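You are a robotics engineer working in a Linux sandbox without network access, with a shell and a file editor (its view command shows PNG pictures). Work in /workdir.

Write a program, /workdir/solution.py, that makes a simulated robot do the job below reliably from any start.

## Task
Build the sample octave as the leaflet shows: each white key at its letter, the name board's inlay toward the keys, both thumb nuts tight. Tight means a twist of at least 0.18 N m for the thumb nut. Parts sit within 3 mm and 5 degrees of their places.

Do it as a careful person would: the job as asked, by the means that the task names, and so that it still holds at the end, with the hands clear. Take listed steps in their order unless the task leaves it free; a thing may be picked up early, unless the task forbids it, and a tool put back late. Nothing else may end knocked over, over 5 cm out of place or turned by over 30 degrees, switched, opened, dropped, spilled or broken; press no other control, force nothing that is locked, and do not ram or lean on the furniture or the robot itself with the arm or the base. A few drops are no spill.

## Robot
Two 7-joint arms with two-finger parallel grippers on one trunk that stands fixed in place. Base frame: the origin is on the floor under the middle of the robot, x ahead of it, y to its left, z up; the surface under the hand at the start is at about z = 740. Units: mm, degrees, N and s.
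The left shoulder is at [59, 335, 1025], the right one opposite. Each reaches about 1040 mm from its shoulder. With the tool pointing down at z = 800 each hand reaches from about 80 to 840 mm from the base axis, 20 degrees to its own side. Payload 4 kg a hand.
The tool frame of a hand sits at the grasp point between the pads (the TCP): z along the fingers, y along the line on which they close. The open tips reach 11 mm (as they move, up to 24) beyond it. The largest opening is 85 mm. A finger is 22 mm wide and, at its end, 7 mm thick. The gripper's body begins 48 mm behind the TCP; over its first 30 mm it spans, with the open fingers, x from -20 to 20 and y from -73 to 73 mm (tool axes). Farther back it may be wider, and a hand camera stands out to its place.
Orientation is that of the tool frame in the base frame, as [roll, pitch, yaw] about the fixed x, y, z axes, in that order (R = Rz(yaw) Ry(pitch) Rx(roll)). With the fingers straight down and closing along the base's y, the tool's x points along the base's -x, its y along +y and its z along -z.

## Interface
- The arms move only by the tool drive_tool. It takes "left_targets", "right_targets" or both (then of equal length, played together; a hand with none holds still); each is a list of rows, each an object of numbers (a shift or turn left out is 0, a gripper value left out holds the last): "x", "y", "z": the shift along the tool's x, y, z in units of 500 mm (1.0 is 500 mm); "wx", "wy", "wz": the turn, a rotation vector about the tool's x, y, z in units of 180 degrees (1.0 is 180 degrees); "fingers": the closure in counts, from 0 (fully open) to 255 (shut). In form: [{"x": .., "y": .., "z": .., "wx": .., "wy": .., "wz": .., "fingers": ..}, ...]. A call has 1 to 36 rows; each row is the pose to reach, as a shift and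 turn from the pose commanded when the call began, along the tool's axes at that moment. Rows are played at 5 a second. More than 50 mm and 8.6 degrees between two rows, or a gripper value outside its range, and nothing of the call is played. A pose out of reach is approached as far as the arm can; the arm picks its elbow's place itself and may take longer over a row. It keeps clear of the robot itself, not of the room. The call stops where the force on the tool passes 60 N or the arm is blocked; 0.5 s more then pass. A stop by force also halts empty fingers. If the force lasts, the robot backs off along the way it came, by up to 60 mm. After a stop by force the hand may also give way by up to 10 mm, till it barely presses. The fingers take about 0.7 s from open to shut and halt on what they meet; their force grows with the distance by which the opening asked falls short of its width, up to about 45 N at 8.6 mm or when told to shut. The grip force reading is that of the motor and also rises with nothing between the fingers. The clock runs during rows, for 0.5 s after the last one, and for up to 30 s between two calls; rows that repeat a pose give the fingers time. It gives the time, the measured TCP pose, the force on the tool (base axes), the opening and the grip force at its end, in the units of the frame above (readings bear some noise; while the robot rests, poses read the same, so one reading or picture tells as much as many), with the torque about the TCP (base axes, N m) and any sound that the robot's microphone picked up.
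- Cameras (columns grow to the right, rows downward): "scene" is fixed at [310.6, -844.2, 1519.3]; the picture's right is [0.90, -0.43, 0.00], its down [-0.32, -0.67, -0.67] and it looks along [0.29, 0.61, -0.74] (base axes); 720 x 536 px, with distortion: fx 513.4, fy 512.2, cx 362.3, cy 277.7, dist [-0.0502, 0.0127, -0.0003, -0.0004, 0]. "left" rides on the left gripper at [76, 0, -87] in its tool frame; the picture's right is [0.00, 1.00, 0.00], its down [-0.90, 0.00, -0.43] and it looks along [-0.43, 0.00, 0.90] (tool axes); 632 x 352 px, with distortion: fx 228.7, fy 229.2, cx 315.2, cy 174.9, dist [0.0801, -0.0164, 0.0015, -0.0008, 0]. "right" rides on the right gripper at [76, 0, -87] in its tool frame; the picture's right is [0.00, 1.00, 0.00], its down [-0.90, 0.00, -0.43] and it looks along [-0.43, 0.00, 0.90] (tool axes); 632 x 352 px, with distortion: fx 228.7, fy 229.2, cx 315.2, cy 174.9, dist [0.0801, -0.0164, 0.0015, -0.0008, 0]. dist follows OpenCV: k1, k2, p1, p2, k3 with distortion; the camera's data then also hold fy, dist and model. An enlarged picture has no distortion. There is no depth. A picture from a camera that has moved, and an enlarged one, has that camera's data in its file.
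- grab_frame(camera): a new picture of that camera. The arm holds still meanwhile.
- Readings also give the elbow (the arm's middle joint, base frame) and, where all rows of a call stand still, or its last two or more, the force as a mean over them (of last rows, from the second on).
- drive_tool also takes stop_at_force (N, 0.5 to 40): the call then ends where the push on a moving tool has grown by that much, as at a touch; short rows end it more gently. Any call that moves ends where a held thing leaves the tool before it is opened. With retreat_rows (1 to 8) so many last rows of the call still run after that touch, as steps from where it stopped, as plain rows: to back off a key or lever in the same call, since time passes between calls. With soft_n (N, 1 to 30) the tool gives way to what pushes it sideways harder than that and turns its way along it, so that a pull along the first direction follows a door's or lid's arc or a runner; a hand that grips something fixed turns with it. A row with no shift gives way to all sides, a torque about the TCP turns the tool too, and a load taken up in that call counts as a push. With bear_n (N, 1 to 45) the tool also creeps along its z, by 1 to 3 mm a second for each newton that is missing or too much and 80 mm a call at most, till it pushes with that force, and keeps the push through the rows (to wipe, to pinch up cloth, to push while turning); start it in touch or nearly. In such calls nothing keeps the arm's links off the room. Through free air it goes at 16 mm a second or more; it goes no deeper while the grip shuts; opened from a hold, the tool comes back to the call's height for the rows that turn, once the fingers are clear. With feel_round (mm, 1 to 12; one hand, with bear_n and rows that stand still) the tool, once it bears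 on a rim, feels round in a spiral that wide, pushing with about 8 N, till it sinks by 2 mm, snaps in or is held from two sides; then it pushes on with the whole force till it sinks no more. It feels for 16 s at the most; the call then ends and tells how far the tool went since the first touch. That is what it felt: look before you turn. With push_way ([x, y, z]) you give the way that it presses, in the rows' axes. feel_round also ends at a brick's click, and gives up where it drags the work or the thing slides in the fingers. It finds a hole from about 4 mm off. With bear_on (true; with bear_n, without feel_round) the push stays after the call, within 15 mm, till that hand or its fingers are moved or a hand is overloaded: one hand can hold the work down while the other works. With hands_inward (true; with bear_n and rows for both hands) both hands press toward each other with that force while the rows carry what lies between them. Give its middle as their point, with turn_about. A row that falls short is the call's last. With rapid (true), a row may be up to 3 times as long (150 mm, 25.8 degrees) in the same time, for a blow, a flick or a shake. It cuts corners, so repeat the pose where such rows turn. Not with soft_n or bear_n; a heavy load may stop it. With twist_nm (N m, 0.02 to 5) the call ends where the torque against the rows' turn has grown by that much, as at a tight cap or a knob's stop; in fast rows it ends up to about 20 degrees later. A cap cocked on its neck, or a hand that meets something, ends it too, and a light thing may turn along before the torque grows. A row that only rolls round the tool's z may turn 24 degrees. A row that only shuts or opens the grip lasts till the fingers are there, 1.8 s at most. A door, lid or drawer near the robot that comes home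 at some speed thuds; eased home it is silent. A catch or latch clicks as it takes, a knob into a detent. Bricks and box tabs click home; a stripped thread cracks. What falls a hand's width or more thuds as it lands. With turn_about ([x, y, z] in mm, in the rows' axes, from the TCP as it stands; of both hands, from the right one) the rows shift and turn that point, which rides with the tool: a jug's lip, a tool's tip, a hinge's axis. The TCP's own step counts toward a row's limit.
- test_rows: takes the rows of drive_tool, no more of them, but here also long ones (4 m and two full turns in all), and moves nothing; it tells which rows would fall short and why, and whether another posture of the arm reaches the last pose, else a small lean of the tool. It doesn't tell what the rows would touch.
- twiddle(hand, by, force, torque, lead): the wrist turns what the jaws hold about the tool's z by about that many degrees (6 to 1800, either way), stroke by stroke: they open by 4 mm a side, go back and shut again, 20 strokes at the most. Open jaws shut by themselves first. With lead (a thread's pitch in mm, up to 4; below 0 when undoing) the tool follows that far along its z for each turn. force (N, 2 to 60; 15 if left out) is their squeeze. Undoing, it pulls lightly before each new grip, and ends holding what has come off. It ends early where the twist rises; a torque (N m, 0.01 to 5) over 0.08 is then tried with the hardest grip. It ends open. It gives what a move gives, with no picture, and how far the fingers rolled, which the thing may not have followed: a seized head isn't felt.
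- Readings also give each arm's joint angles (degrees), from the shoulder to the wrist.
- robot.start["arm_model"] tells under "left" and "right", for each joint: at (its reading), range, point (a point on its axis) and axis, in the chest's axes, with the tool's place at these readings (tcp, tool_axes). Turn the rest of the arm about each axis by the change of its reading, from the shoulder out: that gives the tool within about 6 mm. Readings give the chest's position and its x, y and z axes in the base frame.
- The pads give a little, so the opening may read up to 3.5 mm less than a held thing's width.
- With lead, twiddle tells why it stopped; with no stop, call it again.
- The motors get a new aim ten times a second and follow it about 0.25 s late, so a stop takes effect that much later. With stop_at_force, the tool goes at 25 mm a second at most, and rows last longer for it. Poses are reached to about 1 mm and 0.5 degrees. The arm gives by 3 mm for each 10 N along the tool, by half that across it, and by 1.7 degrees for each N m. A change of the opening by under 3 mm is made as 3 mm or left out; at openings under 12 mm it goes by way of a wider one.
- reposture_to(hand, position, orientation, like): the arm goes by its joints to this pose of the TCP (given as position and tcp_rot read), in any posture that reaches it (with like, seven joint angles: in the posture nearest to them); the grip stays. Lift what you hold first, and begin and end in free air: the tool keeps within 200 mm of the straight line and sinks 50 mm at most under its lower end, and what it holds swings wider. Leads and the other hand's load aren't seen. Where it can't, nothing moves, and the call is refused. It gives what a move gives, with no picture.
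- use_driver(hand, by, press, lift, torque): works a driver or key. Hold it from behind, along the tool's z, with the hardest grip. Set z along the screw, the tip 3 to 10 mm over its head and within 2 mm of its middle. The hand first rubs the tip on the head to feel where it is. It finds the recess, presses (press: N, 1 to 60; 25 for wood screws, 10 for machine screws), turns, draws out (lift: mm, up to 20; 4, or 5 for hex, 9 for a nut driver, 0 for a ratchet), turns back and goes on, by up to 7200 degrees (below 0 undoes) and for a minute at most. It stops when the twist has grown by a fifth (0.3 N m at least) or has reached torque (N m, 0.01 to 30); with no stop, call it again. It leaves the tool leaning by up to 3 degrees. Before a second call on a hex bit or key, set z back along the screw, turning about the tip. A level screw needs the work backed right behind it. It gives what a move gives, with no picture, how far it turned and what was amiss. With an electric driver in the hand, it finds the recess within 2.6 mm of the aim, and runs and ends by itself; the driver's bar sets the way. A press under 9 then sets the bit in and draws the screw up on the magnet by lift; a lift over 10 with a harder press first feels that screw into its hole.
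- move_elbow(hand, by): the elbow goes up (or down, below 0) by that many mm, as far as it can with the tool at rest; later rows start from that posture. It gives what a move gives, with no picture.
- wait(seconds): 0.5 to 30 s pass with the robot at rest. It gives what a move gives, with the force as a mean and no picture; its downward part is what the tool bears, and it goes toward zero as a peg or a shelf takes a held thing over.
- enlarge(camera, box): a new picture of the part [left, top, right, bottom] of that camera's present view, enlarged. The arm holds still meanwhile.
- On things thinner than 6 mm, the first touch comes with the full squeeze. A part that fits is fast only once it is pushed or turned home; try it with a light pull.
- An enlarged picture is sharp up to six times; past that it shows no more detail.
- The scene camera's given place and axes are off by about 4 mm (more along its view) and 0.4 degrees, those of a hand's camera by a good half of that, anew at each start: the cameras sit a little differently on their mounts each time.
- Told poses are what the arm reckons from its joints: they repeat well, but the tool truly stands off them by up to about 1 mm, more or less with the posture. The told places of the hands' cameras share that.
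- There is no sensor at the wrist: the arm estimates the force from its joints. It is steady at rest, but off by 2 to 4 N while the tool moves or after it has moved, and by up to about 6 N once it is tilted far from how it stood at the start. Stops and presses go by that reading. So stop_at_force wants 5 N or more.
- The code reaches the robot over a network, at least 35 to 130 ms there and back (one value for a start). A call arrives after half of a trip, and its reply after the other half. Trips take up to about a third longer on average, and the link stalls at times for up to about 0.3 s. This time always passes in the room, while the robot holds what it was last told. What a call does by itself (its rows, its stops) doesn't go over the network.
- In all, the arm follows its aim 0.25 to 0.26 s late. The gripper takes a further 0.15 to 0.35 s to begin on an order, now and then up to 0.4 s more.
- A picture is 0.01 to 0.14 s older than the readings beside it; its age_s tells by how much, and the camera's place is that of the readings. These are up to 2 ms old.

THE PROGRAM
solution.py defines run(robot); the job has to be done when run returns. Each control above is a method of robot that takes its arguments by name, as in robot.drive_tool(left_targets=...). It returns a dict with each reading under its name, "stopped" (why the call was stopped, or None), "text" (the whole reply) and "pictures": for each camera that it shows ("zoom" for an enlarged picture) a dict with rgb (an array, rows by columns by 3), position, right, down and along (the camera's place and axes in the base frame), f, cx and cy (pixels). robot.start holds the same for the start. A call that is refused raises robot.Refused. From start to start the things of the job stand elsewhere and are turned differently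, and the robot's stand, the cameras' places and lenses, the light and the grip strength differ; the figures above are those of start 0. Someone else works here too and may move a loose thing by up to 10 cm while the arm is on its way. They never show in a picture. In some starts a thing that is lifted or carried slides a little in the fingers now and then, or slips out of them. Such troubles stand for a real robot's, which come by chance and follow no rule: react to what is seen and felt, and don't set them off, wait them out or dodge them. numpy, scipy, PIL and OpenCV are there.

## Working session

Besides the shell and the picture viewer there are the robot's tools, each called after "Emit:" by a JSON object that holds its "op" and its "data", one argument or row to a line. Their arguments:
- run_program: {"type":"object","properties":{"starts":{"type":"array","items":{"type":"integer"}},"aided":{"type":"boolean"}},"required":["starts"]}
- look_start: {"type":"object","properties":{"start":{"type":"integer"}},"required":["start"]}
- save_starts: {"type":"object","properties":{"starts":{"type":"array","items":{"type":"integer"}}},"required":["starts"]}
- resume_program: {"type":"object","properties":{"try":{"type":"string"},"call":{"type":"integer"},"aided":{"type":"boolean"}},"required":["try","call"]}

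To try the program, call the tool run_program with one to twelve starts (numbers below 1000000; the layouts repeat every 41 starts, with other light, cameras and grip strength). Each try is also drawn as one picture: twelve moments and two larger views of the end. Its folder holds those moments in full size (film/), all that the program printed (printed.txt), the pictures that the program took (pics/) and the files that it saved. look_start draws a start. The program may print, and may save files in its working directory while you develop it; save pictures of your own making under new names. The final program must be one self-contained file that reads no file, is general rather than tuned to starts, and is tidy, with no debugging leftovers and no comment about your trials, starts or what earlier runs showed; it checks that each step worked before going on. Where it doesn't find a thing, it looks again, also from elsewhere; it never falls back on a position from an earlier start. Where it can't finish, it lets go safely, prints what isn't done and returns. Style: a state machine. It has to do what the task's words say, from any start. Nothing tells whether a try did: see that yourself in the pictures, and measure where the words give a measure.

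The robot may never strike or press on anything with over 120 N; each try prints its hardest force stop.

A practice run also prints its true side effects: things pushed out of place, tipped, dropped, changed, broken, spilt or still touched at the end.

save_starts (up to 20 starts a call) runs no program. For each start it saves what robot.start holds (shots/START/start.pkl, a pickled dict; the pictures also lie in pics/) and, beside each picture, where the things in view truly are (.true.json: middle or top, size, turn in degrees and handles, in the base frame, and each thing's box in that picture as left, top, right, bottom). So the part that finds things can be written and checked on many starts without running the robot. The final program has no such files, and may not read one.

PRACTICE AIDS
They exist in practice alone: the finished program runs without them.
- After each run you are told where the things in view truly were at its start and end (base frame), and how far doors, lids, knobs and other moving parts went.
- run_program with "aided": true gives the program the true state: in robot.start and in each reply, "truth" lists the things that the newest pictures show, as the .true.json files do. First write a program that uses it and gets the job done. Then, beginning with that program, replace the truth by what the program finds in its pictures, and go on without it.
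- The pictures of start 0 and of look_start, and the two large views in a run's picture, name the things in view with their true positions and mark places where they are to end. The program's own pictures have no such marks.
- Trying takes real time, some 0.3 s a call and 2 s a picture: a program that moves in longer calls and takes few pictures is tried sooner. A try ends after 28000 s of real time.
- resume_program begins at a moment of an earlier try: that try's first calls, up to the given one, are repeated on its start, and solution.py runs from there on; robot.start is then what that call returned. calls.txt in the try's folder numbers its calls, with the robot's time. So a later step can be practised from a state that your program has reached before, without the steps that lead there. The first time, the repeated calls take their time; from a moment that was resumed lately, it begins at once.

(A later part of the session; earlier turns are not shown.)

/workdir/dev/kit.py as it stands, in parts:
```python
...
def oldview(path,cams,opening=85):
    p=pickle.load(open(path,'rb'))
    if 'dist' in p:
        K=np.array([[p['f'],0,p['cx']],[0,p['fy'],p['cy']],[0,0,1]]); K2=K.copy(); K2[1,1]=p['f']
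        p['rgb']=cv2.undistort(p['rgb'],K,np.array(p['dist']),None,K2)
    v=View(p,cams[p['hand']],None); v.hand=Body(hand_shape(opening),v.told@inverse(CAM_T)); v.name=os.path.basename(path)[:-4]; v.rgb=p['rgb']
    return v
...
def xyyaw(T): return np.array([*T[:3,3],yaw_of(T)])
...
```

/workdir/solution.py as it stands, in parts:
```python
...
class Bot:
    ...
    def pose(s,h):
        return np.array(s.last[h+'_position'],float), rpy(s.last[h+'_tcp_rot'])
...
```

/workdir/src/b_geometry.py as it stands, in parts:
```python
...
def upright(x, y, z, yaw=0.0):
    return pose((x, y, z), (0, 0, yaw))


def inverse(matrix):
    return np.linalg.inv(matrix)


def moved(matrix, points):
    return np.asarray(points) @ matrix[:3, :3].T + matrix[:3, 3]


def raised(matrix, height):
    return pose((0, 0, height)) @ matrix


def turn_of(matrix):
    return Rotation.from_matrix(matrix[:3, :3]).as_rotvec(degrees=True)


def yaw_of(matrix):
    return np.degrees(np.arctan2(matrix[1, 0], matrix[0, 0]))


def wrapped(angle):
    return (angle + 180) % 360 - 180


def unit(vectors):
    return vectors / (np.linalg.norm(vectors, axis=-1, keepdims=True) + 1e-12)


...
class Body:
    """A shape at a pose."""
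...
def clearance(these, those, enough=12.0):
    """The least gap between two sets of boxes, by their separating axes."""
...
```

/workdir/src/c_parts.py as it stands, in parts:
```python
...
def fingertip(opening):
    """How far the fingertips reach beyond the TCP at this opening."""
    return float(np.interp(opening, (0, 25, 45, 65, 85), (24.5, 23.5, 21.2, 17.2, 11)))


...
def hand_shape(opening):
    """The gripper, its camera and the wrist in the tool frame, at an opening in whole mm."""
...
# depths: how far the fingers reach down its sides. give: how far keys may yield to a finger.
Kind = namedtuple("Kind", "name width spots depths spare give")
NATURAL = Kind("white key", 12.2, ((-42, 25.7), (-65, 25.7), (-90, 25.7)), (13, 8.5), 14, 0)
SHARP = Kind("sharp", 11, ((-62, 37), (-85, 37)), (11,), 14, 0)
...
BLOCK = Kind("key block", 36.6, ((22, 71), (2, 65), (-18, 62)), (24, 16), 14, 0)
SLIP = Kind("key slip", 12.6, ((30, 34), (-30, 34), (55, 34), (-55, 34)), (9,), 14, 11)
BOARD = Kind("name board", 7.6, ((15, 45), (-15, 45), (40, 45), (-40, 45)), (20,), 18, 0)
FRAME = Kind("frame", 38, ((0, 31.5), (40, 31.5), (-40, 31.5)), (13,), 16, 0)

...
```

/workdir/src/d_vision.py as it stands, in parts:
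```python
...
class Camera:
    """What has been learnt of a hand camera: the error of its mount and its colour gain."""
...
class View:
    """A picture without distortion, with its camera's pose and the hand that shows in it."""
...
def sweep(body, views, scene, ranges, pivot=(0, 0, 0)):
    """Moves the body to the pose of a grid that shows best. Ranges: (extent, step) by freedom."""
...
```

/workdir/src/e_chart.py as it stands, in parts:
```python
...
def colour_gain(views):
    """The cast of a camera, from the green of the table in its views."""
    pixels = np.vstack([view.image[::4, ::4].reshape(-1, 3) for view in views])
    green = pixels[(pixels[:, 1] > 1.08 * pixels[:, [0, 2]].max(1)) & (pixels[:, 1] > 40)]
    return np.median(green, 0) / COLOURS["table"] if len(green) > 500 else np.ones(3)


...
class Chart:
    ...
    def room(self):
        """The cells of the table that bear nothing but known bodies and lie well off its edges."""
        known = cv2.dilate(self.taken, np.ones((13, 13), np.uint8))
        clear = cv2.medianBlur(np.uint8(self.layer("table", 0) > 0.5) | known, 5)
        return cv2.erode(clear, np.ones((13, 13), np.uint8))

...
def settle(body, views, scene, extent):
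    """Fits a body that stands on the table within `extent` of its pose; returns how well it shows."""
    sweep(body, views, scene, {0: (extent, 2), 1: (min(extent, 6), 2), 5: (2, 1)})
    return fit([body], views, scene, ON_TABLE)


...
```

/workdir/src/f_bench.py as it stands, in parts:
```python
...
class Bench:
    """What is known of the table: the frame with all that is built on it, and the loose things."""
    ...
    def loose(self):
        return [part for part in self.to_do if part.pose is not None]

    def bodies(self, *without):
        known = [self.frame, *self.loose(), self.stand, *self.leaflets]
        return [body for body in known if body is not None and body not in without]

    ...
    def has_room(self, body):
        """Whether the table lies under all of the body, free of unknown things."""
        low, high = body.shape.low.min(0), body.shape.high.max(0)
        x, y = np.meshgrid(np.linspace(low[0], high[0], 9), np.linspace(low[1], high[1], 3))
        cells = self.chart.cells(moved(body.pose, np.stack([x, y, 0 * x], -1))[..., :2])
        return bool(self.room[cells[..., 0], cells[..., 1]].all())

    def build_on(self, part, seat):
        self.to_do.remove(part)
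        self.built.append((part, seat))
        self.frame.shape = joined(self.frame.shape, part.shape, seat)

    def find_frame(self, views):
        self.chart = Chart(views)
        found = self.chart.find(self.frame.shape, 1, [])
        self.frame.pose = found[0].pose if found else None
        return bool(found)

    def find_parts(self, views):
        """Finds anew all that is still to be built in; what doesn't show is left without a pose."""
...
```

```bash
cd /workdir && cat > src/g_arms.py <<'EOF'


# -------------------------------------------------------------------------------------- arms

UPPER_ARM, FOREARM, WRIST = 421.0, 314.0, 310.0
CAMERA_PLACE = np.array([76.0, 0.0, -87.0])
CAMERA_AIM = unit(np.array([-0.32, 0.0, 0.95]))
WHOLE_VIEW, FAR_VIEW = (0, 0, 632, 352), (136, 20, 496, 220)
SHUT = 255


class Trouble(Exception):
    """Something didn't go as planned; the robot has to get clear and look afresh."""


def attitude(yaw, tilt=0.0, roll=0.0):
    """Fingers down and the camera towards `yaw`; with a tilt the fingers point that way, too."""
    return pose(turn=(0, 0, yaw)) @ pose(turn=(roll, 0, 0)) @ pose(turn=(0, -tilt, 0)) @ np.diag([1.0, -1, -1, 1])


def shoulder_to_wrist(hand, tool):
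    return tool[:3, 3] - WRIST * tool[:3, 2] - (59, 335 * SIDE[hand], 1025)


def heading(hand, tool):
    """The yaw of the tool, counted within the range of the wrist, and its angle to the arm."""
    arm = shoulder_to_wrist(hand, tool)
    bearing = np.degrees(np.arctan2(arm[1], arm[0]))
    twist = wrapped(np.degrees(np.arctan2(tool[0, 1], -tool[1, 1])) - bearing)
    return bearing + twist, twist


def reaches(hand, tool):
    """Whether the arm gets there with its elbow up and its wrist neither straight nor wound up."""
    arm = shoulder_to_wrist(hand, tool)
    span = np.linalg.norm(arm)
    if not 300 < span < 718 or arm[0] < 60 or abs(heading(hand, tool)[1]) > 152:
        return False
    forearm = np.arcsin(arm[2] / span) - np.arccos((span ** 2 + FOREARM ** 2 - UPPER_ARM ** 2) / (2 * span * FOREARM))
    fingers = np.arctan2(tool[2, 2], tool[:2, 2] @ unit(arm[:2]))
    return 4 < np.degrees(forearm - fingers) < 108


def between(hand, start, end, shares):
    """Poses on the straight way, turning about the vertical the way round that the wrist can."""
    yaws = [heading(hand, tool)[0] for tool in (start, end)]
    leans = [pose(turn=(0, 0, -yaw)) @ tool for yaw, tool in zip(yaws, (start, end))]
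    change = turn_of(inverse(leans[0]) @ leans[1])
    poses = []
    for share in shares:
        tool = pose(turn=(0, 0, yaws[0] + share * (yaws[1] - yaws[0]))) @ leans[0] @ pose(turn=share * change)
        tool[:3, 3] = start[:3, 3] + share * (end[:3, 3] - start[:3, 3])
        poses.append(tool)
    return poses


def way(hand, start, end, pace):
    """A pose for each row of a move that begins and ends gently; pace 1 is the arm's fastest."""
    samples = [start, *between(hand, start, end, (0.25, 0.5, 0.75, 1))]
    turn = sum(np.linalg.norm(turn_of(inverse(a) @ b)) for a, b in zip(samples, samples[1:]))
    rows = max(np.linalg.norm(end[:3, 3] - start[:3, 3]) / 47, turn / 8) / pace
    if rows <= 1:
        return [end]
    speeds = np.r_[0.5, np.ones(int(np.ceil(rows)) - 1), 0.5]
    return between(hand, start, end, np.cumsum(speeds) / speeds.sum())


def rows_for(start, poses):
    steps = (inverse(start) @ tool for tool in poses)
    return [dict(zip(("x", "y", "z", "wx", "wy", "wz"), map(float, np.r_[step[:3, 3] / 500, turn_of(step) / 180])))
            for step in steps]


def viewpoint(hand, target, distance, yaw=0.0, roll=0.0):
    """A pose within reach from which the hand's camera looks down at the target, or None."""
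    for tilt in (18, 8, 28, -2, 38, -12, 48):
        tool = attitude(yaw, tilt, roll)
        tool[:3, 3] = target - tool[:3, :3] @ (CAMERA_PLACE + distance * CAMERA_AIM)
        if reaches(hand, tool):
            return tool
    return None


def rest_pose(hand):
    return pose((400, 520 * SIDE[hand], 1040)) @ attitude(0, 5)


class Arms:
    """The robot's controls, in poses."""

    def __init__(self, robot):
        self.robot, self.reading = robot, robot.start
        self.cameras = {hand: Camera() for hand in HANDS}

    def call(self, control, **arguments):
        try:
            self.reading = getattr(self.robot, control)(**arguments)
        except self.robot.Refused as refusal:
            raise Trouble(f"{control} was refused: {refusal}") from None
        return self.reading

    def tool(self, hand):
        turn = Rotation.from_euler("xyz", self.reading[f"{hand}_tcp_rot"], degrees=True)
        return pose(self.reading[f"{hand}_position"], turn.as_rotvec(degrees=True))

    def opening(self, hand):
        return float(self.reading[f"{hand}_width"])

    def unfold(self, hand):
        """Brings the arm into its working posture, elbow up and camera on the far side."""
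        self.call("reposture_to", hand=hand, position=[500, 330 * SIDE[hand], 1030],
                  orientation=[180, -15, 0], like=[0, 6, 0, 110, 0, 48, 0])

    def drive(self, ways, opening=None, **options):
        """Plays the poses given for each hand; returns why that was stopped, if it was."""
        length = max(map(len, ways.values())) + 1
        ways = {hand: poses + poses[-1:] * (length - len(poses)) for hand, poses in ways.items()}
        for chunk in np.array_split(np.arange(length), 1 + length // 23):
            targets = {f"{hand}_targets": rows_for(self.tool(hand), [poses[k] for k in chunk])
                       for hand, poses in ways.items()}
            if opening is not None:
                for rows in targets.values():
                    rows[0]["fingers"] = closure(opening)
            if self.call("drive_tool", **targets, **options)["stopped"]:
                return self.reading["stopped"]
        return None

    def travel(self, routes, pace=1.0, opening=None):
        """Takes each hand through its waypoints in free air."""
        ways = {}
        for hand, route in routes.items():
            stops = [self.tool(hand), *route]
            ways[hand] = [tool for a, b in zip(stops, stops[1:]) for tool in way(hand, a, b, pace)]
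        stopped = self.drive(ways, opening)
        if stopped:
            raise Trouble(stopped)
        for hand, route in routes.items():
            miss = inverse(self.tool(hand)) @ route[-1]
            if np.linalg.norm(miss[:3, 3]) > 4 or np.linalg.norm(turn_of(miss)) > 2:
                raise Trouble(f"the {hand} arm fell short")

    def move(self, hand, *route, pace=1.0, opening=None):
        self.travel({hand: route}, pace, opening)

    def feel(self, hand, target, force):
        """Moves slowly until the target or a touch; returns how far above the target it ends."""
        self.drive({hand: way(hand, self.tool(hand), target, 0.12)}, stop_at_force=force)
        return self.tool(hand)[2, 3] - target[2, 3]

    def set_fingers(self, hand, opening):
        self.call("drive_tool", **{f"{hand}_targets": [{"fingers": closure(opening)}]})

    def look(self, hand, window=WHOLE_VIEW):
        picture = self.call("enlarge", camera=hand, box=list(window))["pictures"]["zoom"]
        return View(picture, self.cameras[hand], Body(hand_shape(round(self.opening(hand))), self.tool(hand)))


def closure(opening):
    """The finger counts for an opening in mm."""
    return int(round(np.interp(opening, (0, 11.2, 21.2, 31.5, 45.2, 65.2, 85), (SHUT, 220, 190, 160, 120, 60, 0))))
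EOF
cat > src/h_plan.py <<'EOF'


# ---------------------------------------------------------------------------------- planning

HOVER = 62.0
TILTS = (0, 8, -8, 16, -16, 24, -24, 32, -32, 40, -40)

# tool: the pose of the TCP in the part's axes. seat: the target in the frame's axes, or None
# for a place on the table. release: how far above the target the fingers have to let go.
Grip = namedtuple("Grip", "hand tool cost")
Transfer = namedtuple("Transfer", "part grip target seat release")


def hand_boxes(tool, opening):
    return Body(hand_shape(round(opening)), tool).boxes()


def grips(part):
    """Every grip that the part offers, the surest first."""
    kind, found = part.kind, []
    axes = upright(NATURAL_PIN + 8.85, 0, 0, 90) if kind is FRAME else np.eye(4)
    yaws = range(0, 360, 45) if kind is NUT else (0, 180)
    for (rank, (x, top)), depth, yaw, tilt in itertools.product(enumerate(kind.spots), kind.depths, yaws, TILTS):
        tip = top - depth + 11 * abs(np.sin(np.radians(tilt)))
        tool = axes @ pose((x, 0, tip)) @ attitude(yaw, tilt) @ pose((0, 0, -fingertip(kind.width)))
        end_hidden = kind in (RAIL, BLOCK, SLIP, BOARD) and (x > 0) != (yaw == 0)
        cost = 3 * rank + abs(tilt) / 3 + (tilt < 0) + (kind.depths[0] - depth) / 3 + 9 * end_hidden
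        if tip < top - 2:
            found += [Grip(hand, tool, cost) for hand in HANDS]
    return sorted(found, key=lambda grip: grip.cost)


def in_reach(grip, where):
    return all(reaches(grip.hand, raised(where @ grip.tool, height)) for height in (0, HOVER + 15))


def can_grip(part, grip, where, obstacles):
    """Whether the hand can come down on the part at that pose with its fingers open."""
    return in_reach(grip, where) and all(
        clearance(hand_boxes(raised(where @ grip.tool, height), part.kind.width + part.kind.spare), obstacles) > 2
        for height in (0, 25, 50))


def release_height(part, grip, target, obstacles):
    """How far above its seat the part must be let go for the fingers to stay clear, or None."""
    if not in_reach(grip, target) or part.kind is NUT and abs(grip.tool[2, 2]) < 0.999:
        return None
    for height in (0, 3, 6, 9.2):
        boxes = hand_boxes(raised(target @ grip.tool, height + part.kind.give), part.kind.width + 2)
        if clearance(boxes, obstacles) > -0.5:
            return height
    return None


class Planner:
    """Finds the next transfer that brings a part nearer to its seat."""

    def __init__(self, bench):
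        self.bench = bench

    def picks(self, part, *without):
        obstacles = self.bench.boxes(part, *without)
        return [grip for grip in grips(part) if can_grip(part, grip, part.pose, obstacles)]

    def fittings(self, part, choice):
        """The transfers onto the frame that these grips allow, the best first."""
        obstacles, rated = self.bench.boxes(part), []
        for grip, seat in itertools.product(choice, part.seats):
            target = self.bench.frame.pose @ seat
            release = release_height(part, grip, target, obstacles)
            if release is not None:
                turn = heading(grip.hand, target @ grip.tool)[0] - heading(grip.hand, part.pose @ grip.tool)[0]
                strain = sum(np.linalg.norm(shoulder_to_wrist(grip.hand, where @ grip.tool)) / 150
                             + abs(heading(grip.hand, where @ grip.tool)[1]) / 40 for where in (part.pose, target))
                rated.append((grip.cost + release / 2 + abs(turn) / 60 + strain,
                              Transfer(part, grip, target, seat, release)))
        return [transfer for _, transfer in sorted(rated, key=lambda item: item[0])]

    def free_places(self, part, yaws):
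        """Places on the table with room for the part, the nearest first."""
        obstacles, here = self.bench.boxes(part), part.pose[:3, 3]
        places = [upright(x, y, TABLE, yaw) for x in range(260, 760, 40) for y in range(-720, 721, 40) for yaw in yaws]
        for place in sorted(places, key=lambda place: np.linalg.norm(place[:3, 3] - here)):
            body = Body(part.shape, place)
            if self.bench.has_room(body) and clearance(body.boxes(), obstacles, 30) > 22:
                yield place

    def set_down(self, part, choice, yaws, suits):
        """A transfer with one of these grips to the nearest free place that suits, or None."""
        obstacles = self.bench.boxes(part)
        for place in self.free_places(part, yaws):
            grip = next((grip for grip in choice if can_grip(part, grip, place, obstacles)), None)
            if grip is not None and suits(place):
                return Transfer(part, grip, place, None, 0)
        return None

    def next_transfer(self, part):
        choice = self.picks(part)
        if not choice:
            return self.make_way(part)
        direct = self.fittings(part, choice)
        if direct and direct[0].grip.cost < 14:
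            return direct[0]
        return self.by_way_of_table(part, choice) or (direct[0] if direct else None)

    def by_way_of_table(self, part, choice):
        """Sets the part down where it can be gripped anew in a way that suits its seat."""
        obstacles = self.bench.boxes(part)
        second = [transfer.grip for transfer in self.fittings(part, [grip for grip in grips(part) if grip.cost < 8])]
        own, final = yaw_of(part.pose), yaw_of(self.bench.frame.pose @ part.seats[0])
        return self.set_down(part, choice[:40], (own, final, final + 90, final - 90), lambda place: any(
            can_grip(part, grip, place, obstacles) for grip in second[:40]))

    def make_way(self, part):
        """Moves aside the loose part that keeps the hand from this one."""
        others = [other for other in self.bench.loose() if other is not part]
        for other in sorted(others, key=lambda other: clearance(other.boxes(), part.boxes(), 150))[:4]:
            wanted = self.picks(part, other)
            if wanted:
                hand = hand_boxes(part.pose @ wanted[0].tool, part.kind.width + part.kind.spare)
                transfer = self.aside(other, hand)
                if transfer:
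                    return transfer
        return None

    def aside(self, part, needed):
        """A transfer that takes the part well clear of the boxes that are needed."""
        own = yaw_of(part.pose)
        return self.set_down(part, self.picks(part)[:40], (own, own + 90, own - 90),
                             lambda place: clearance(Body(part.shape, place).boxes(), needed, 30) > 25)

    def frame_transfer(self):
        """Draws the frame near enough for upright hands to reach all over it; None if it is."""
        frame = self.bench.frame
        nuts = [part.pose[1, 3] - frame.pose[1, 3] for part in self.bench.loose() if part.kind is NUT]
        turner = "left" if sum(nuts) > 0 else "right"
        needs = [(turner, (POST_X, side * FLANK_Y, 125)) for side in (1, -1) if nuts]
        needs += [(hand, (NATURAL_PIN - 20, -75 * SIDE[hand], 125)) for hand in HANDS]
        for distance in range(0, 300, 10):
            if all(np.linalg.norm(shoulder_to_wrist(
                    hand, pose(moved(frame.pose, point) - (distance, 0, 0)) @ attitude(0))) < 692
                    for hand, point in needs):
                break
        if distance < 30:
            return None
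        obstacles, options = self.bench.boxes(frame, *self.bench.leaflets), []
        for aside in sorted(range(-40, 41, 8), key=abs):
            sweep_boxes = np.vstack([Body(frame.shape, pose((-distance * k / 8, aside * k / 8, 0)) @ frame.pose).boxes()[:1]
                                     for k in range(1, 9)])
            options.append((clearance(sweep_boxes, obstacles), pose((-distance, aside, 0)) @ frame.pose, sweep_boxes))
        gap, target, sweep_boxes = max(options, key=lambda option: option[0])
        if gap < 2:
            return self.aside(min(self.bench.loose(), key=lambda part: clearance(part.boxes(), sweep_boxes)), sweep_boxes)
        choice = [grip for grip in self.picks(frame) if in_reach(grip, target)]
        if not choice:
            return None
        return Transfer(frame, min(choice, key=lambda grip: grip.cost + abs(heading(
            grip.hand, target @ grip.tool)[1]) / 40), target, None, 0)

    def route(self, hand, start, end, opening, part=None, hold=None):
        """Waypoints up, across and down, no higher than the hand and what it holds need."""
        obstacles = self.bench.boxes(part)
        shares = np.linspace(0, 1, 4 + int(np.linalg.norm(end[:3, 3] - start[:3, 3]) / 25
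                                           + abs(heading(hand, end)[0] - heading(hand, start)[0]) / 6))
        for level in np.arange(min(start[2, 3], end[2, 3]), TABLE + 330, 12):
            above = [raised(tool, max(level - tool[2, 3], 0)) for tool in (start, end)]
            tools = between(hand, *above, shares)
            boxes = [hand_boxes(tool, opening) for tool in tools]
            if part is not None:
                boxes += [Body(part.shape, tool @ inverse(hold)).boxes() for tool in tools]
            if clearance(np.vstack(boxes), obstacles) > 5.5:
                return [*above, end]
        raise Trouble("there is no free way")
EOF
cat > src/i_job.py <<'EOF'


# --------------------------------------------------------------------------------------- job

class State(Enum):
    UNFOLD = auto()
    SURVEY = auto()
    CHOOSE = auto()
    APPROACH = auto()
    GRIP = auto()
    DRAW = auto()
    CARRY = auto()
    AIM = auto()
    LOWER = auto()
    SCREW = auto()
    RELEASE = auto()
    CHECK = auto()
    RECOVER = auto()
    FINISH = auto()
    DONE = auto()


SURVEY_ROWS = ((345, 4), (500, 18), (660, 25), (760, 42))
SURVEY_COLUMNS = {"left": (50, 260, 470), "right": (-160, -370, -580)}
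SHOWS_WELL = 0.45
MOST_TRIES, MOST_SURVEYS = 8, 14
NUT_TORQUE = 0.3
NUDGES = ((0, 0), (0, 0), (0, 0.8), (0, -0.8), (1.2, 0), (-1.2, 0))


class Job:
    """The state machine: each state is a method that returns the next state."""

    def __init__(self, robot):
        self.arms, self.bench = Arms(robot), Bench()
        self.planner = Planner(self.bench)
        self.transfer = None
        self.hold = None
        self.target = None
        self.misses = 0
        self.surveys = 0
        self.frame_drawn = False

    def run(self):
        state = State.UNFOLD
        while state is not State.DONE:
            try:
                state = getattr(self, state.name.lower())()
            except Trouble as trouble:
                print(f"{state.name.lower()}: {trouble}")
                state = State.FINISH if state is State.RECOVER else State.RECOVER

    # ---- helpers

    def go(self, hand, end, opening):
        """Takes an empty hand to a pose, over whatever is in the way."""
        wide = max(opening, self.arms.opening(hand))
        self.arms.move(hand, *self.planner.route(hand, self.arms.tool(hand), end, wide), opening=opening)

    def rest(self, hand):
        if np.linalg.norm((self.arms.tool(hand) - rest_pose(hand))[:3, 3]) > 30:
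            self.go(hand, rest_pose(hand), 85)

    def look_over_table(self, shift):
        """Pictures of the whole table, both hands moving abreast."""
        views = []
        for row, (x, tilt) in enumerate(SURVEY_ROWS):
            for column in (2, 1, 0) if row % 2 == 0 else (0, 1, 2):
                routes = {}
                for hand, place in zip(HANDS, (column, 2 - column)):
                    tool = attitude(0, tilt)
                    tool[:3, 3] = (x, SURVEY_COLUMNS[hand][place] + shift, 1120) - tool[:3, :3] @ CAMERA_PLACE
                    routes[hand] = [tool]
                self.arms.travel(routes, opening=85)
                views += [self.arms.look(hand, FAR_VIEW) for hand in HANDS]
        return views

    def calibrate(self):
        """Learns how the cameras sit, from views of the frame with the hands turned."""
        frame, views = self.bench.frame, []
        for hand in HANDS:
            self.rest(HANDS[hand == "left"])
            for yaw, distance in ((0, 270), (-60, 220), (-120, 270)):
                tool = viewpoint(hand, moved(frame.pose, (110, 0, DECK)), distance, yaw * SIDE[hand])
                if tool is not None:
                    self.go(hand, tool, 85)
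                    views.append(self.arms.look(hand, (76, 0, 556, 267)))
        fit([frame], views, [], ON_TABLE, (10, 7, 5, 3, 2, 2), cameras=list(self.arms.cameras.values()))

    def find_frame_in(self, view, *scene):
        """The frame's pose as this view shows it, errors of the view included."""
        frame = self.bench.frame
        seen = Body(frame.shape, frame.pose)
        scene = [*self.bench.bodies(frame, self.transfer.part), *scene]
        sweep(seen, [view], scene, {0: (6, 1.5), 1: (6, 1.5), 5: (1.5, 0.75)}, (170, 0, 0))
        if fit([seen], [view], scene, (3, 3, 1, 0.1, 0.1, 1), pivot=(170, 0, DECK)) < SHOWS_WELL:
            raise Trouble("the frame is not where it was")
        frame.pose = upright(*seen.pose[:2, 3], TABLE, yaw_of(seen.pose))
        return seen.pose

    def holding(self):
        part, grip = self.transfer[:2]
        return abs(self.arms.opening(grip.hand) - part.kind.width) < 3.5

    # ---- states

    def unfold(self):
        for hand in reversed(HANDS):
            self.arms.unfold(hand)
        return State.SURVEY

    def survey(self):
        self.surveys += 1
        if self.surveys > MOST_SURVEYS:
            return State.FINISH
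        views = self.look_over_table((0, -70, 70)[(self.surveys - 1) % 3])
        for camera in self.arms.cameras.values():
            camera.gain = colour_gain([view for view in views if view.camera is camera])
        first = self.bench.room is None
        if not self.bench.find_frame(views):
            return State.SURVEY
        if first:
            self.calibrate()
        self.bench.find_parts(views)
        return State.CHOOSE

    def choose(self):
        if not self.bench.to_do or self.bench.to_do[0].tries >= MOST_TRIES:
            return State.FINISH
        part = self.bench.to_do[0]
        if part.pose is None:
            return State.SURVEY
        self.transfer = None if self.frame_drawn else self.planner.frame_transfer()
        if self.transfer is None:
            self.frame_drawn = True
            self.transfer = self.planner.next_transfer(part)
            part.tries += 1
        if self.transfer is None:
            raise Trouble(f"there is no way to take the {part.name}")
        self.misses = 0
        return State.APPROACH

    def approach(self):
        """Hovers over the part and makes sure that it and its neighbours are where they were."""
        part, grip = self.transfer[:2]
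        self.rest(HANDS[grip.hand == "left"])
        self.go(grip.hand, raised(part.pose @ grip.tool, HOVER), part.kind.width + part.kind.spare)
        view = self.arms.look(grip.hand)
        if settle(part, [view], self.bench.bodies(), 6) < SHOWS_WELL:
            raise Trouble(f"the {part.name} is not where it was")
        return State.GRIP

    def grip(self):
        part, grip = self.transfer[:2]
        tool = part.pose @ grip.tool
        self.arms.move(grip.hand, raised(tool, 42), pace=0.5)
        if self.arms.feel(grip.hand, tool, 10) > 2.5:
            raise Trouble(f"the hand met something on its way to the {part.name}")
        self.arms.set_fingers(grip.hand, 0)
        if not self.holding():
            raise Trouble(f"the fingers did not close on the {part.name}")
        self.hold = grip.tool
        return State.DRAW if part is self.bench.frame else State.CARRY

    def draw(self):
        frame, grip, target = self.transfer[:3]
        start = self.arms.tool(grip.hand)
        self.arms.move(grip.hand, target @ inverse(frame.pose) @ start, pace=0.25)
        frame.pose, self.hold = target, None
        self.arms.set_fingers(grip.hand, frame.kind.width + frame.kind.spare)
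        self.arms.move(grip.hand, raised(self.arms.tool(grip.hand), 110), pace=0.6)
        self.find_frame_in(self.arms.look(grip.hand))
        return State.CHOOSE

    def hover_over(self, target):
        """The tool's pose with the part just clear of all that lies round its target."""
        part, obstacles = self.transfer.part, self.bench.boxes(self.transfer.part)
        heights = np.arange(110, 9, -2.0)
        clear = [clearance(Body(part.shape, raised(target, height)).boxes(), obstacles) > 6.5 for height in heights]
        return raised(target @ self.hold, heights[max(np.argmin([*clear, False]) - 1, 0)])

    def carry(self):
        part, grip, target = self.transfer[:3]
        start = raised(self.arms.tool(grip.hand), 20)
        route = self.planner.route(grip.hand, start, self.hover_over(target), part.kind.width, part, self.hold)
        self.arms.move(grip.hand, start, pace=0.25)
        self.arms.move(grip.hand, *route, pace=0.7)
        if not self.holding():
            raise Trouble(f"the {part.name} left the fingers")
        return State.AIM

    def aim(self):
        """Measures the held part and the frame in one picture, and lines the part up."""
        part, grip, target, seat = self.transfer[:4]
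        for _ in range(3):
            view, tool = self.arms.look(grip.hand), self.arms.tool(grip.hand)
            held, scene = Body(part.shape, tool @ inverse(self.hold)), self.bench.bodies(part)
            pinch = moved(self.hold, (0, 0, fingertip(part.kind.width) - 5))
            sweep(held, [view], scene, {0: (10, 1.25), 2: (6, 2), 4: (6, 1.5)}, pinch)
            if fit([held], [view], scene, (4, 0.7, 2, 0.3, 1.5, 0.4), pivot=pinch) < SHOWS_WELL:
                raise Trouble(f"the {part.name} doesn't show in the hand")
            self.hold = inverse(held.pose) @ tool
            if seat is not None:
                target = self.find_frame_in(view, held) @ seat @ pose((*NUDGES[self.misses], 0))
            self.target = target @ self.hold
            hover = self.hover_over(target)
            self.arms.move(grip.hand, hover, pace=0.4)
            change = inverse(tool) @ hover
            if np.linalg.norm(change[:3, 3]) < 6 and np.linalg.norm(turn_of(change)) < 1.5:
                break
        return State.LOWER

    def lower(self):
        part, grip, _, seat, release = self.transfer
        start = self.arms.tool(grip.hand)
        if part.kind is NUT and seat is not None:
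            self.arms.feel(grip.hand, self.target, 6)
            return State.SCREW
        short = self.arms.feel(grip.hand, raised(self.target, release - (0 if release else 2)), 8)
        if not self.holding():
            raise Trouble(f"the {part.name} left the fingers")
        if short < 5:
            return State.RELEASE
        self.misses += 1
        self.arms.move(grip.hand, start, pace=0.3)
        if self.misses == len(NUDGES):
            raise Trouble(f"the {part.name} doesn't go home")
        return State.AIM

    def screw(self):
        hand = self.transfer.grip.hand
        for _ in range(6):
            reply = self.arms.call("twiddle", hand=hand, by=1500, force=20, torque=NUT_TORQUE, lead=1.0)
            if "rose to the torque" in reply["text"]:
                break
        return State.RELEASE

    def release(self):
        part, grip, target, seat = self.transfer[:4]
        self.arms.set_fingers(grip.hand, part.kind.width + (4 if seat is not None else part.kind.spare))
        self.hold, part.pose = None, target if seat is None else self.bench.frame.pose @ seat
        self.arms.move(grip.hand, raised(self.arms.tool(grip.hand), HOVER), pace=0.4)
        return State.CHOOSE if seat is None else State.CHECK

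    def check(self):
        """Looks at the part from the side, where a part that sits too high shows out of line."""
        part, grip, _, seat = self.transfer[:4]
        middle = moved(part.pose, (part.shape.low.min(0) + part.shape.high.max(0)) / 2)
        yaw = 0 if part.kind is NUT else heading(grip.hand, part.pose @ grip.tool)[0]
        tools = (viewpoint(grip.hand, middle, 230, yaw, roll * SIDE[grip.hand]) for roll in (-24, 24, -12, 12, 0))
        self.go(grip.hand, next(tool for tool in tools if tool is not None), 85)
        view = self.arms.look(grip.hand)
        place = self.find_frame_in(view, part) @ seat
        part.pose = place
        sweep(part, [view], self.bench.bodies(), {2: (14, 1.5), 4: (4, 0.5)})
        shown = fit([part], [view], self.bench.bodies(), (1, 0.2, 4, 0.2, 2, 0.1))
        corners = np.vstack([part.shape.low, part.shape.high])
        error = np.linalg.norm(moved(part.pose, corners) - moved(place, corners), axis=1).max()
        print(f"{part.name}: shown {shown:.2f} error {error:.1f}", (inverse(place) @ part.pose)[:3, 3].round(1))
        self.bench.build_on(part, seat)
        return State.CHOOSE

    def recover(self):
        return State.FINISH

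    def finish(self):
        for hand in HANDS:
            try:
                self.rest(hand)
            except Trouble as trouble:
                print(f"finish: {trouble}")
        if self.bench.to_do:
            print("Not done:", ", ".join(part.name for part in self.bench.to_do))
        else:
            print("The octave is built.")
        return State.DONE


def run(robot):
    Job(robot).run()
EOF
cat > dev/zdev.py <<'EOF'


# ---- development hooks
import pickle as _pk, time as _tm
np.set_printoptions(precision=2,suppress=True,linewidth=170)
_LOG=open('log.txt','w'); _J=[None]; _N=[0]; _CALLS=[0]
def log(*a): print(*a,file=_LOG,flush=True)
def _x(T): return np.r_[T[:3,3],turn_of(T)]
_call=Arms.call
def _call2(self,control,**kw):
    r=_call(self,control,**kw); _CALLS[0]+=1
    if r.get('stopped') or control=='twiddle' or 'sound' in r['text'].lower():
        log('   call',_CALLS[0],control,r.get('stopped'),'|',' / '.join(l for l in r['text'].split('\n') if any(k in l.lower() for k in('sound','rolled','strokes','stopped'))))
    return r
Arms.call=_call2
_look=Arms.look
def _look2(self,hand,window=WHOLE_VIEW):
    v=_look(self,hand,window); _N[0]+=1; v.name=f'v{_N[0]:03d}'
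    p={k:x for k,x in self.reading['pictures']['zoom'].items() if k!='rgb'}
    cv2.imwrite(v.name+'.png',self.reading['pictures']['zoom']['rgb'][:,:,::-1])
    j=_J[0]; b=j.bench
    _pk.dump(dict(pic=p,hand=hand,tool=self.tool(hand),opening=self.opening(hand),mount=v.camera.mount,gain=v.camera.gain,state=_dump(j)),open(v.name+'.pkl','wb'))
    return v
Arms.look=_look2
def _dump(j):
    b=j.bench; t=j.transfer
    return dict(frame=b.frame.pose,loose={p.name:p.pose for p in b.to_do},built=[(p.name,s) for p,s in b.built],stand=None if b.stand is None else b.stand.pose,
      leaflets=[(l.shape.high[0],l.pose) for l in b.leaflets],hold=j.hold,target=j.target,drawn=j.frame_drawn,
      transfer=None if t is None else (t.part.name,tuple(t.grip),t.target,t.seat,t.release),cams={h:(c.mount,c.gain) for h,c in j.arms.cameras.items()})
_fit=fit
def fit(bodies,views,scene,slack,*a,**k):
    p=bodies[0].pose; q=_fit(bodies,views,scene,slack,*a,**k)
    if len(views)==1: log('   fit',views[0].name,len(bodies[0].shape.solids),'q %.2f'%q,_x(inverse(p)@bodies[0].pose))
    return q
_feel=Arms.feel
def _feel2(self,hand,target,force):
    a=self.tool(hand); r=_feel(self,hand,target,force)
    log('   feel from',(a-target)[:3,3],turn_of(inverse(target)@a),'to',(self.tool(hand)-target)[:3,3],turn_of(inverse(target)@self.tool(hand)),'F',np.array(self.reading[hand+'_ft_force']),'w',self.opening(hand))
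    return r
Arms.feel=_feel2
def _wrap(name):
    f=getattr(Job,name)
    def g(self):
        _J[0]=self; t0=_tm.process_time()
        log(f"{name} call {_CALLS[0]} t={self.arms.reading['clock']:.0f} pic {_N[0]}")
        if name in('choose','aim','approach','carry'): _pk.dump(_dump(self),open(f'st{_CALLS[0]:04d}_{name}.pkl','wb'))
        try: r=f(self)
        except Trouble as e: log('  TROUBLE',e); raise
        t=self.transfer
        if name=='choose' and r is State.APPROACH:
            log('==',t.part.name,t.grip.hand,'at',_x(t.part.pose)[[0,1,5]],'grip',t.grip.tool[:3,3],'z',t.grip.tool[:3,2],'flip',t.grip.tool[0,0]<0,'cost %.1f'%t.grip.cost,'to',_x(t.target)[[0,1,5]],'seat' if t.seat is not None else 'table',t.release,'cpu %.1f'%(_tm.process_time()-t0))
        if name=='survey':
            log('  mounts',[_x(c.mount) for c in self.arms.cameras.values()],'cpu %.1f'%(_tm.process_time()-t0))
            log('  '+' '.join(f"{p.name}:{'-' if p.pose is None else _x(p.pose)[[0,1,5]].round().astype(int)}" for p in [self.bench.frame]+self.bench.to_do))
            if self.bench.room is not None: cv2.imwrite('room.png',self.bench.room*255)
        if name=='aim': log('   slid',_x(t.grip.tool@inverse(self.hold)))
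        if name in('grip','carry','release'): log('   w',self.arms.opening(t.grip.hand),'J',self.arms.reading[t.grip.hand+'_joint angles'])
        return r
    setattr(Job,name,g)
for _s in State:
    if _s is not State.DONE: _wrap(_s.name.lower())
_print=print
def print(*a,**k):
    if 'file' not in k: _print(*a,file=_LOG,flush=True)
    _print(*a,**k)
EOF
cat > build.sh <<'EOF'
#!/bin/sh
# build.sh [extra dev files...] : solution.py = sources + extras
cd /workdir && cat src/[a-z]_*.py "$@" > solution.py && python3 -m py_compile solution.py && wc -l solution.py
EOF
chmod +x build.sh; ./build.sh dev/zdev.py
cat > dev/t7.py <<'EOF'
exec(open('/workdir/dev/kit.py').read())
# offline dry run of the planner on saved surveys
for st in map(int,sys.argv[1:]):
    cams={h:Camera() for h in HANDS}
    V=[oldview(f,cams) for f in sorted(glob.glob(f'runs/009_start{st}/s??.pkl'))]
    for h in HANDS: cams[h].gain=colour_gain([v for v in V if v.camera is cams[h]])
    B=Bench(); B.find_frame(V); fit([B.frame],V,[],(1,1,.01,.001,.001,1),cameras=list(cams.values())); B.find_parts(V); P=Planner(B)
    B.room[105:185,250:800]=1
    drawn=False; print('start',st)
    for _ in range(40):
        if not B.to_do: break
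        t0=time.time(); p=B.to_do[0]
        if p.pose is None: B.to_do.remove(p); continue
        t=None if drawn else P.frame_transfer()
        if t is None: drawn=True; t=P.next_transfer(p)
        if t is None: print('NO PLAN',p.name); B.to_do.remove(p); continue
        print(' ',t.part.name,t.grip.hand,xyyaw(t.part.pose)[[0,1,3]].round(),'grip',t.grip.tool[:3,3].round(),'zx %.2f'%t.grip.tool[0,2],'flip',int(t.grip.tool[0,0]<0),'c %.1f'%t.grip.cost,'->',xyyaw(t.target)[[0,1,3]].round(),'seat' if t.seat is not None else 'TABLE',t.release,'%.1fs'%(time.time()-t0))
        t.part.pose=t.target
        if t.seat is not None: B.build_on(t.part,t.seat)
EOF
python3 dev/t7.py 0 5
```

```text
1555 solution.py
start 0
  frame left [438. -79.   1.] grip [189.   0.  41.] zx 0.00 flip 1 c 0.0 -> [358. -79.   1.] TABLE 0 0.1s
  key C left [589. 202.   2.] grip [-42.   0.  37.] zx 0.00 flip 0 c 0.0 -> [537.  -2.   1.] seat 0 0.1s
  key D right [ 568. -238.    0.] grip [-42.   0.  37.] zx 0.00 flip 0 c 0.0 -> [538. -30.   1.] seat 0 0.1s
  treble key block right [ 552. -528.  180.] grip [-18.   0.  60.] zx 0.00 flip 1 c 6.0 -> [ 340. -480.  -90.] TABLE 0 0.2s
  key E right [ 580. -481.    1.] grip [-42.   0.  37.] zx 0.00 flip 0 c 0.0 -> [538. -59.   1.] seat 0 0.1s
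  sharp 1 right [ 664. -275.    1.] grip [-62.   0.  50.] zx 0.00 flip 0 c 0.0 -> [555. -16.   1.] seat 0 0.0s
  sharp 2 left [579. 131.  -2.] grip [-62.   0.  50.] zx 0.00 flip 0 c 0.0 -> [556. -44.   1.] seat 0 0.0s
NO PLAN key F
  key G right [648.  86.   2.] grip [-65.   0.  37.] zx 0.00 flip 0 c 3.0 -> [538. -99.   1.] seat 0 0.1s
  key A left [656. 281.  -1.] grip [-42.   0.  37.] zx 0.00 flip 0 c 0.0 -> [ 539. -126.    1.] seat 0 0.1s
  key B right [ 666. -329.   -0.] grip [-42.   0.  37.] zx 0.00 flip 0 c 0.0 -> [ 539. -153.    1.] seat 0 0.0s
  bass key block left [528. 383.  10.] grip [22.  0. 69.] zx 0.00 flip 0 c 0.0 -> [460. 400. 100.] TABLE 0 0.1s
  sharp 3 left [669. 328.  -0.] grip [-62.   0.  50.] zx 0.00 flip 0 c 0.0 -> [556. -86.   1.] seat 0 0.0s
  sharp 4 right [ 703. -407.    1.] grip [-62.   0.  50.] zx 0.00 flip 0 c 0.0 -> [ 556. -113.    1.] seat 0 0.0s
  sharp 5 left [670. 238.   0.] grip [-62.   0.  50.] zx 0.00 flip 0 c 0.0 -> [ 557. -139.    1.] seat 0 0.0s
  stop rail right [ 539. -589.   -3.] grip [25.  0. 27.] zx 0.00 flip 0 c 0.0 -> [630. -77.  91.] seat 0 0.1s
  left thumb nut right [ 773. -517.   -6.] grip [-3.  0. 28.] zx 0.14 flip 0 c 2.7 -> [ 740. -480.   -6.] TABLE 0 0.1s
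  left thumb nut right [ 740. -480.   -6.] grip [ 0.  0. 27.] zx 0.00 flip 0 c 0.0 -> [629.  26.   1.] seat 0 0.1s
  right thumb nut right [ 690. -545.   -6.] grip [ 0.  0. 27.] zx 0.00 flip 0 c 0.0 -> [ 631. -179.    1.] seat 0 0.1s
  bass key block left [460. 400. 100.] grip [22.  0. 69.] zx 0.00 flip 0 c 0.0 -> [446.  24.   1.] seat 0 0.2s
  treble key block right [ 340. -480.  -90.] grip [22.  0. 69.] zx 0.00 flip 0 c 0.0 -> [ 448. -181.    1.] seat 0 0.1s
  key slip left [659. 449. 178.] grip [-30.   0.  49.] zx 0.00 flip 1 c 3.0 -> [350. -79.  91.] seat 9.2 0.1s
  name board left [ 790.  385. -164.] grip [-8. -0. 51.] zx -0.28 flip 1 c 8.3 -> [517. -78.  91.] seat 0 0.0s
start 5
  frame right [ 526. -108.   -0.] grip [189.   0.  41.] zx 0.00 flip 0 c 0.0 -> [ 326. -108.   -0.] TABLE 0 0.0s
  key C left [708. 159.  -1.] grip [-42.   0.  37.] zx 0.00 flip 0 c 0.0 -> [506. -34.  -0.] seat 0 0.1s
  key D right [ 685. -273.    1.] grip [-42.   0.  37.] zx 0.00 flip 0 c 0.0 -> [506. -62.  -0.] seat 0 0.0s
  treble key block right [ 611. -564.    5.] grip [22.  0. 69.] zx 0.00 flip 0 c 0.0 -> [ 460. -560.   95.] TABLE 0 0.2s
  key E right [ 698. -510.    0.] grip [-42.   0.  37.] zx 0.00 flip 0 c 0.0 -> [506. -90.  -0.] seat 0 0.1s
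  sharp 1 right [ 684. -314.    0.] grip [-62.   0.  50.] zx 0.00 flip 0 c 0.0 -> [524. -48.  -0.] seat 0 0.0s
  sharp 2 left [716. 104.  -0.] grip [-62.   0.  50.] zx 0.00 flip 0 c 0.0 -> [524. -76.  -0.] seat 0 0.0s
  key F right [ 793. -424.    3.] grip [-42.   0.  41.] zx 0.00 flip 0 c 1.5 -> [ 506. -104.   -0.] seat 9.2 0.1s
  key G left [687.  69.   0.] grip [-42.   0.  37.] zx 0.00 flip 0 c 0.0 -> [ 505. -131.   -0.] seat 0 0.2s
  key A left [ 769.  239. -178.] grip [-58.  -0.  39.] zx -0.28 flip 1 c 8.3 -> [ 505. -157.   -0.] seat 0 0.0s
  key B right [ 690. -372.    1.] grip [-42.   0.  37.] zx 0.00 flip 0 c 0.0 -> [ 505. -184.   -0.] seat 0 0.0s
  sharp 3 right [ 716. -465.    0.] grip [-62.   0.  50.] zx 0.00 flip 0 c 0.0 -> [ 524. -117.   -0.] seat 0 0.0s
  sharp 4 left [716. 194.  -0.] grip [-62.   0.  50.] zx 0.00 flip 0 c 0.0 -> [ 523. -144.   -0.] seat 0 0.0s
  bass key block left [556. 350.  -3.] grip [22.  0. 69.] zx 0.00 flip 0 c 0.0 -> [460. 280.  87.] TABLE 0 0.1s
  sharp 5 left [668. 296.   2.] grip [-62.   0.  50.] zx 0.00 flip 0 c 0.0 -> [ 523. -171.   -0.] seat 0 0.0s
  stop rail right [ 686. -628.   -0.] grip [22.  0. 28.] zx 0.14 flip 0 c 2.7 -> [ 597. -109.   90.] seat 0 0.0s
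  left thumb nut right [ 748. -570.   -2.] grip [-3.  0. 28.] zx 0.14 flip 0 c 2.7 -> [ 700. -560.   -2.] TABLE 0 0.1s
  left thumb nut right [ 700. -560.   -2.] grip [ 0.  0. 27.] zx 0.00 flip 0 c 0.0 -> [598.  -6.  -0.] seat 0 0.1s
  right thumb nut right [ 973. -475.   -1.] grip [-15.   0.  28.] zx 0.64 flip 0 c 13.3 -> [ 740. -480.  -90.] TABLE 0 0.1s
  right thumb nut right [ 740. -480.  -90.] grip [ 0.  0. 27.] zx 0.00 flip 0 c 0.0 -> [ 597. -212.  -90.] seat 0 0.1s
  bass key block left [460. 280.  87.] grip [22.  0. 69.] zx 0.00 flip 0 c 0.0 -> [414.  -6.  -0.] seat 0 0.2s
  treble key block right [ 460. -560.   95.] grip [22.  0. 69.] zx 0.00 flip 0 c 0.0 -> [ 414. -211.   -0.] seat 0 0.1s
  key slip left [550. 399.   0.] grip [30.  0. 49.] zx 0.00 flip 0 c 0.0 -> [ 318. -108.  -90.] seat 9.2 0.1s
  name board left [869. 372. 150.] grip [25.  0. 52.] zx -0.41 flip 0 c 9.0 -> [ 484. -109.   90.] seat 0 0.0s
```

```bash
cd /workdir && wc -l src/* && python3 - <<'EOF'
s=open('src/h_plan.py').read()
s=s.replace('Grip = namedtuple("Grip", "hand tool cost")','Grip = namedtuple("Grip", "hand tool opening cost")')
s=s.replace('''            found += [Grip(hand, tool, cost) for hand in HANDS]''','''            found += [Grip(hand, tool, kind.width + spare, cost + extra)
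                      for hand in HANDS for spare, extra in ((14, 0), (8, 2), (5, 7))]''')
s=s.replace('''        clearance(hand_boxes(raised(where @ grip.tool, height), part.kind.width + part.kind.spare), obstacles) > 2
''','''        clearance(hand_boxes(raised(where @ grip.tool, height), grip.opening), obstacles) > 1.5
''')
s=s.replace("part.kind.width + part.kind.spare)\n                transfer","wanted[0].opening)\n                transfer")
s=s.replace("clearance(body.boxes(), obstacles, 30) > 22:","clearance(body.boxes(), obstacles, 60) > berth:")
s=s.replace("        places = [upright","        berth = 20 + part.shape.high[:, 2].max() / 3\n        places = [upright")
s=s.replace("choice[:40]","choice[:90]").replace("second[:40]","second[:60]").replace("self.picks(part)[:40]","self.picks(part)[:90]")
open('src/h_plan.py','w').write(s)
s=open('src/c_parts.py').read()
s=s.replace("depths spare give","depths give").replace(", 14, 0)",", 0)").replace(", 14, 11)",", 11)").replace(", 18, 0)",", 0)").replace(", 16, 0)",", 0)")
open('src/c_parts.py','w').write(s)
s=open('src/i_job.py').read()
s=s.replace("HOVER), part.kind.width + part.kind.spare)","HOVER), grip.opening)").replace("frame.kind.width + frame.kind.spare","grip.opening").replace("part.kind.width + (4 if seat is not None else part.kind.spare)","grip.opening if seat is None else part.kind.width + 4")
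open('src/i_job.py','w').write(s)
EOF
python3 dev/t7.py 0 | grep -v "seat 0"; ./build.sh dev/zdev.py
```

```text
   19 src/a_head.py
  148 src/b_geometry.py
  189 src/c_parts.py
  197 src/d_vision.py
  226 src/e_chart.py
   98 src/f_bench.py
  160 src/g_arms.py
  173 src/h_plan.py
  280 src/i_job.py
 1490 total
start 0
  frame left [438. -79.   1.] grip [189.   0.  41.] zx 0.00 flip 1 c 0.0 -> [358. -79.   1.] TABLE 0 0.2s
  treble key block right [ 552. -528.  180.] grip [-15.  -0.  61.] zx -0.14 flip 1 c 8.7 -> [ 300. -480.  -90.] TABLE 0 0.5s
  key F right [ 660. -360.   -1.] grip [-39.   0.  43.] zx -0.14 flip 0 c 7.2 -> [538. -72.   1.] seat 9.2 0.2s
  sharp 3 left [669. 328.  -0.] grip [-52.   0.  52.] zx -0.41 flip 0 c 16.0 -> [660. 160.  -0.] TABLE 0 0.2s
  left thumb nut right [ 773. -517.   -6.] grip [-3.  0. 28.] zx 0.14 flip 0 c 2.7 -> [ 740. -480.   -6.] TABLE 0 0.4s
  key slip left [659. 449. 178.] grip [-30.   0.  49.] zx 0.00 flip 1 c 3.0 -> [350. -79.  91.] seat 9.2 0.3s
1557 solution.py
```

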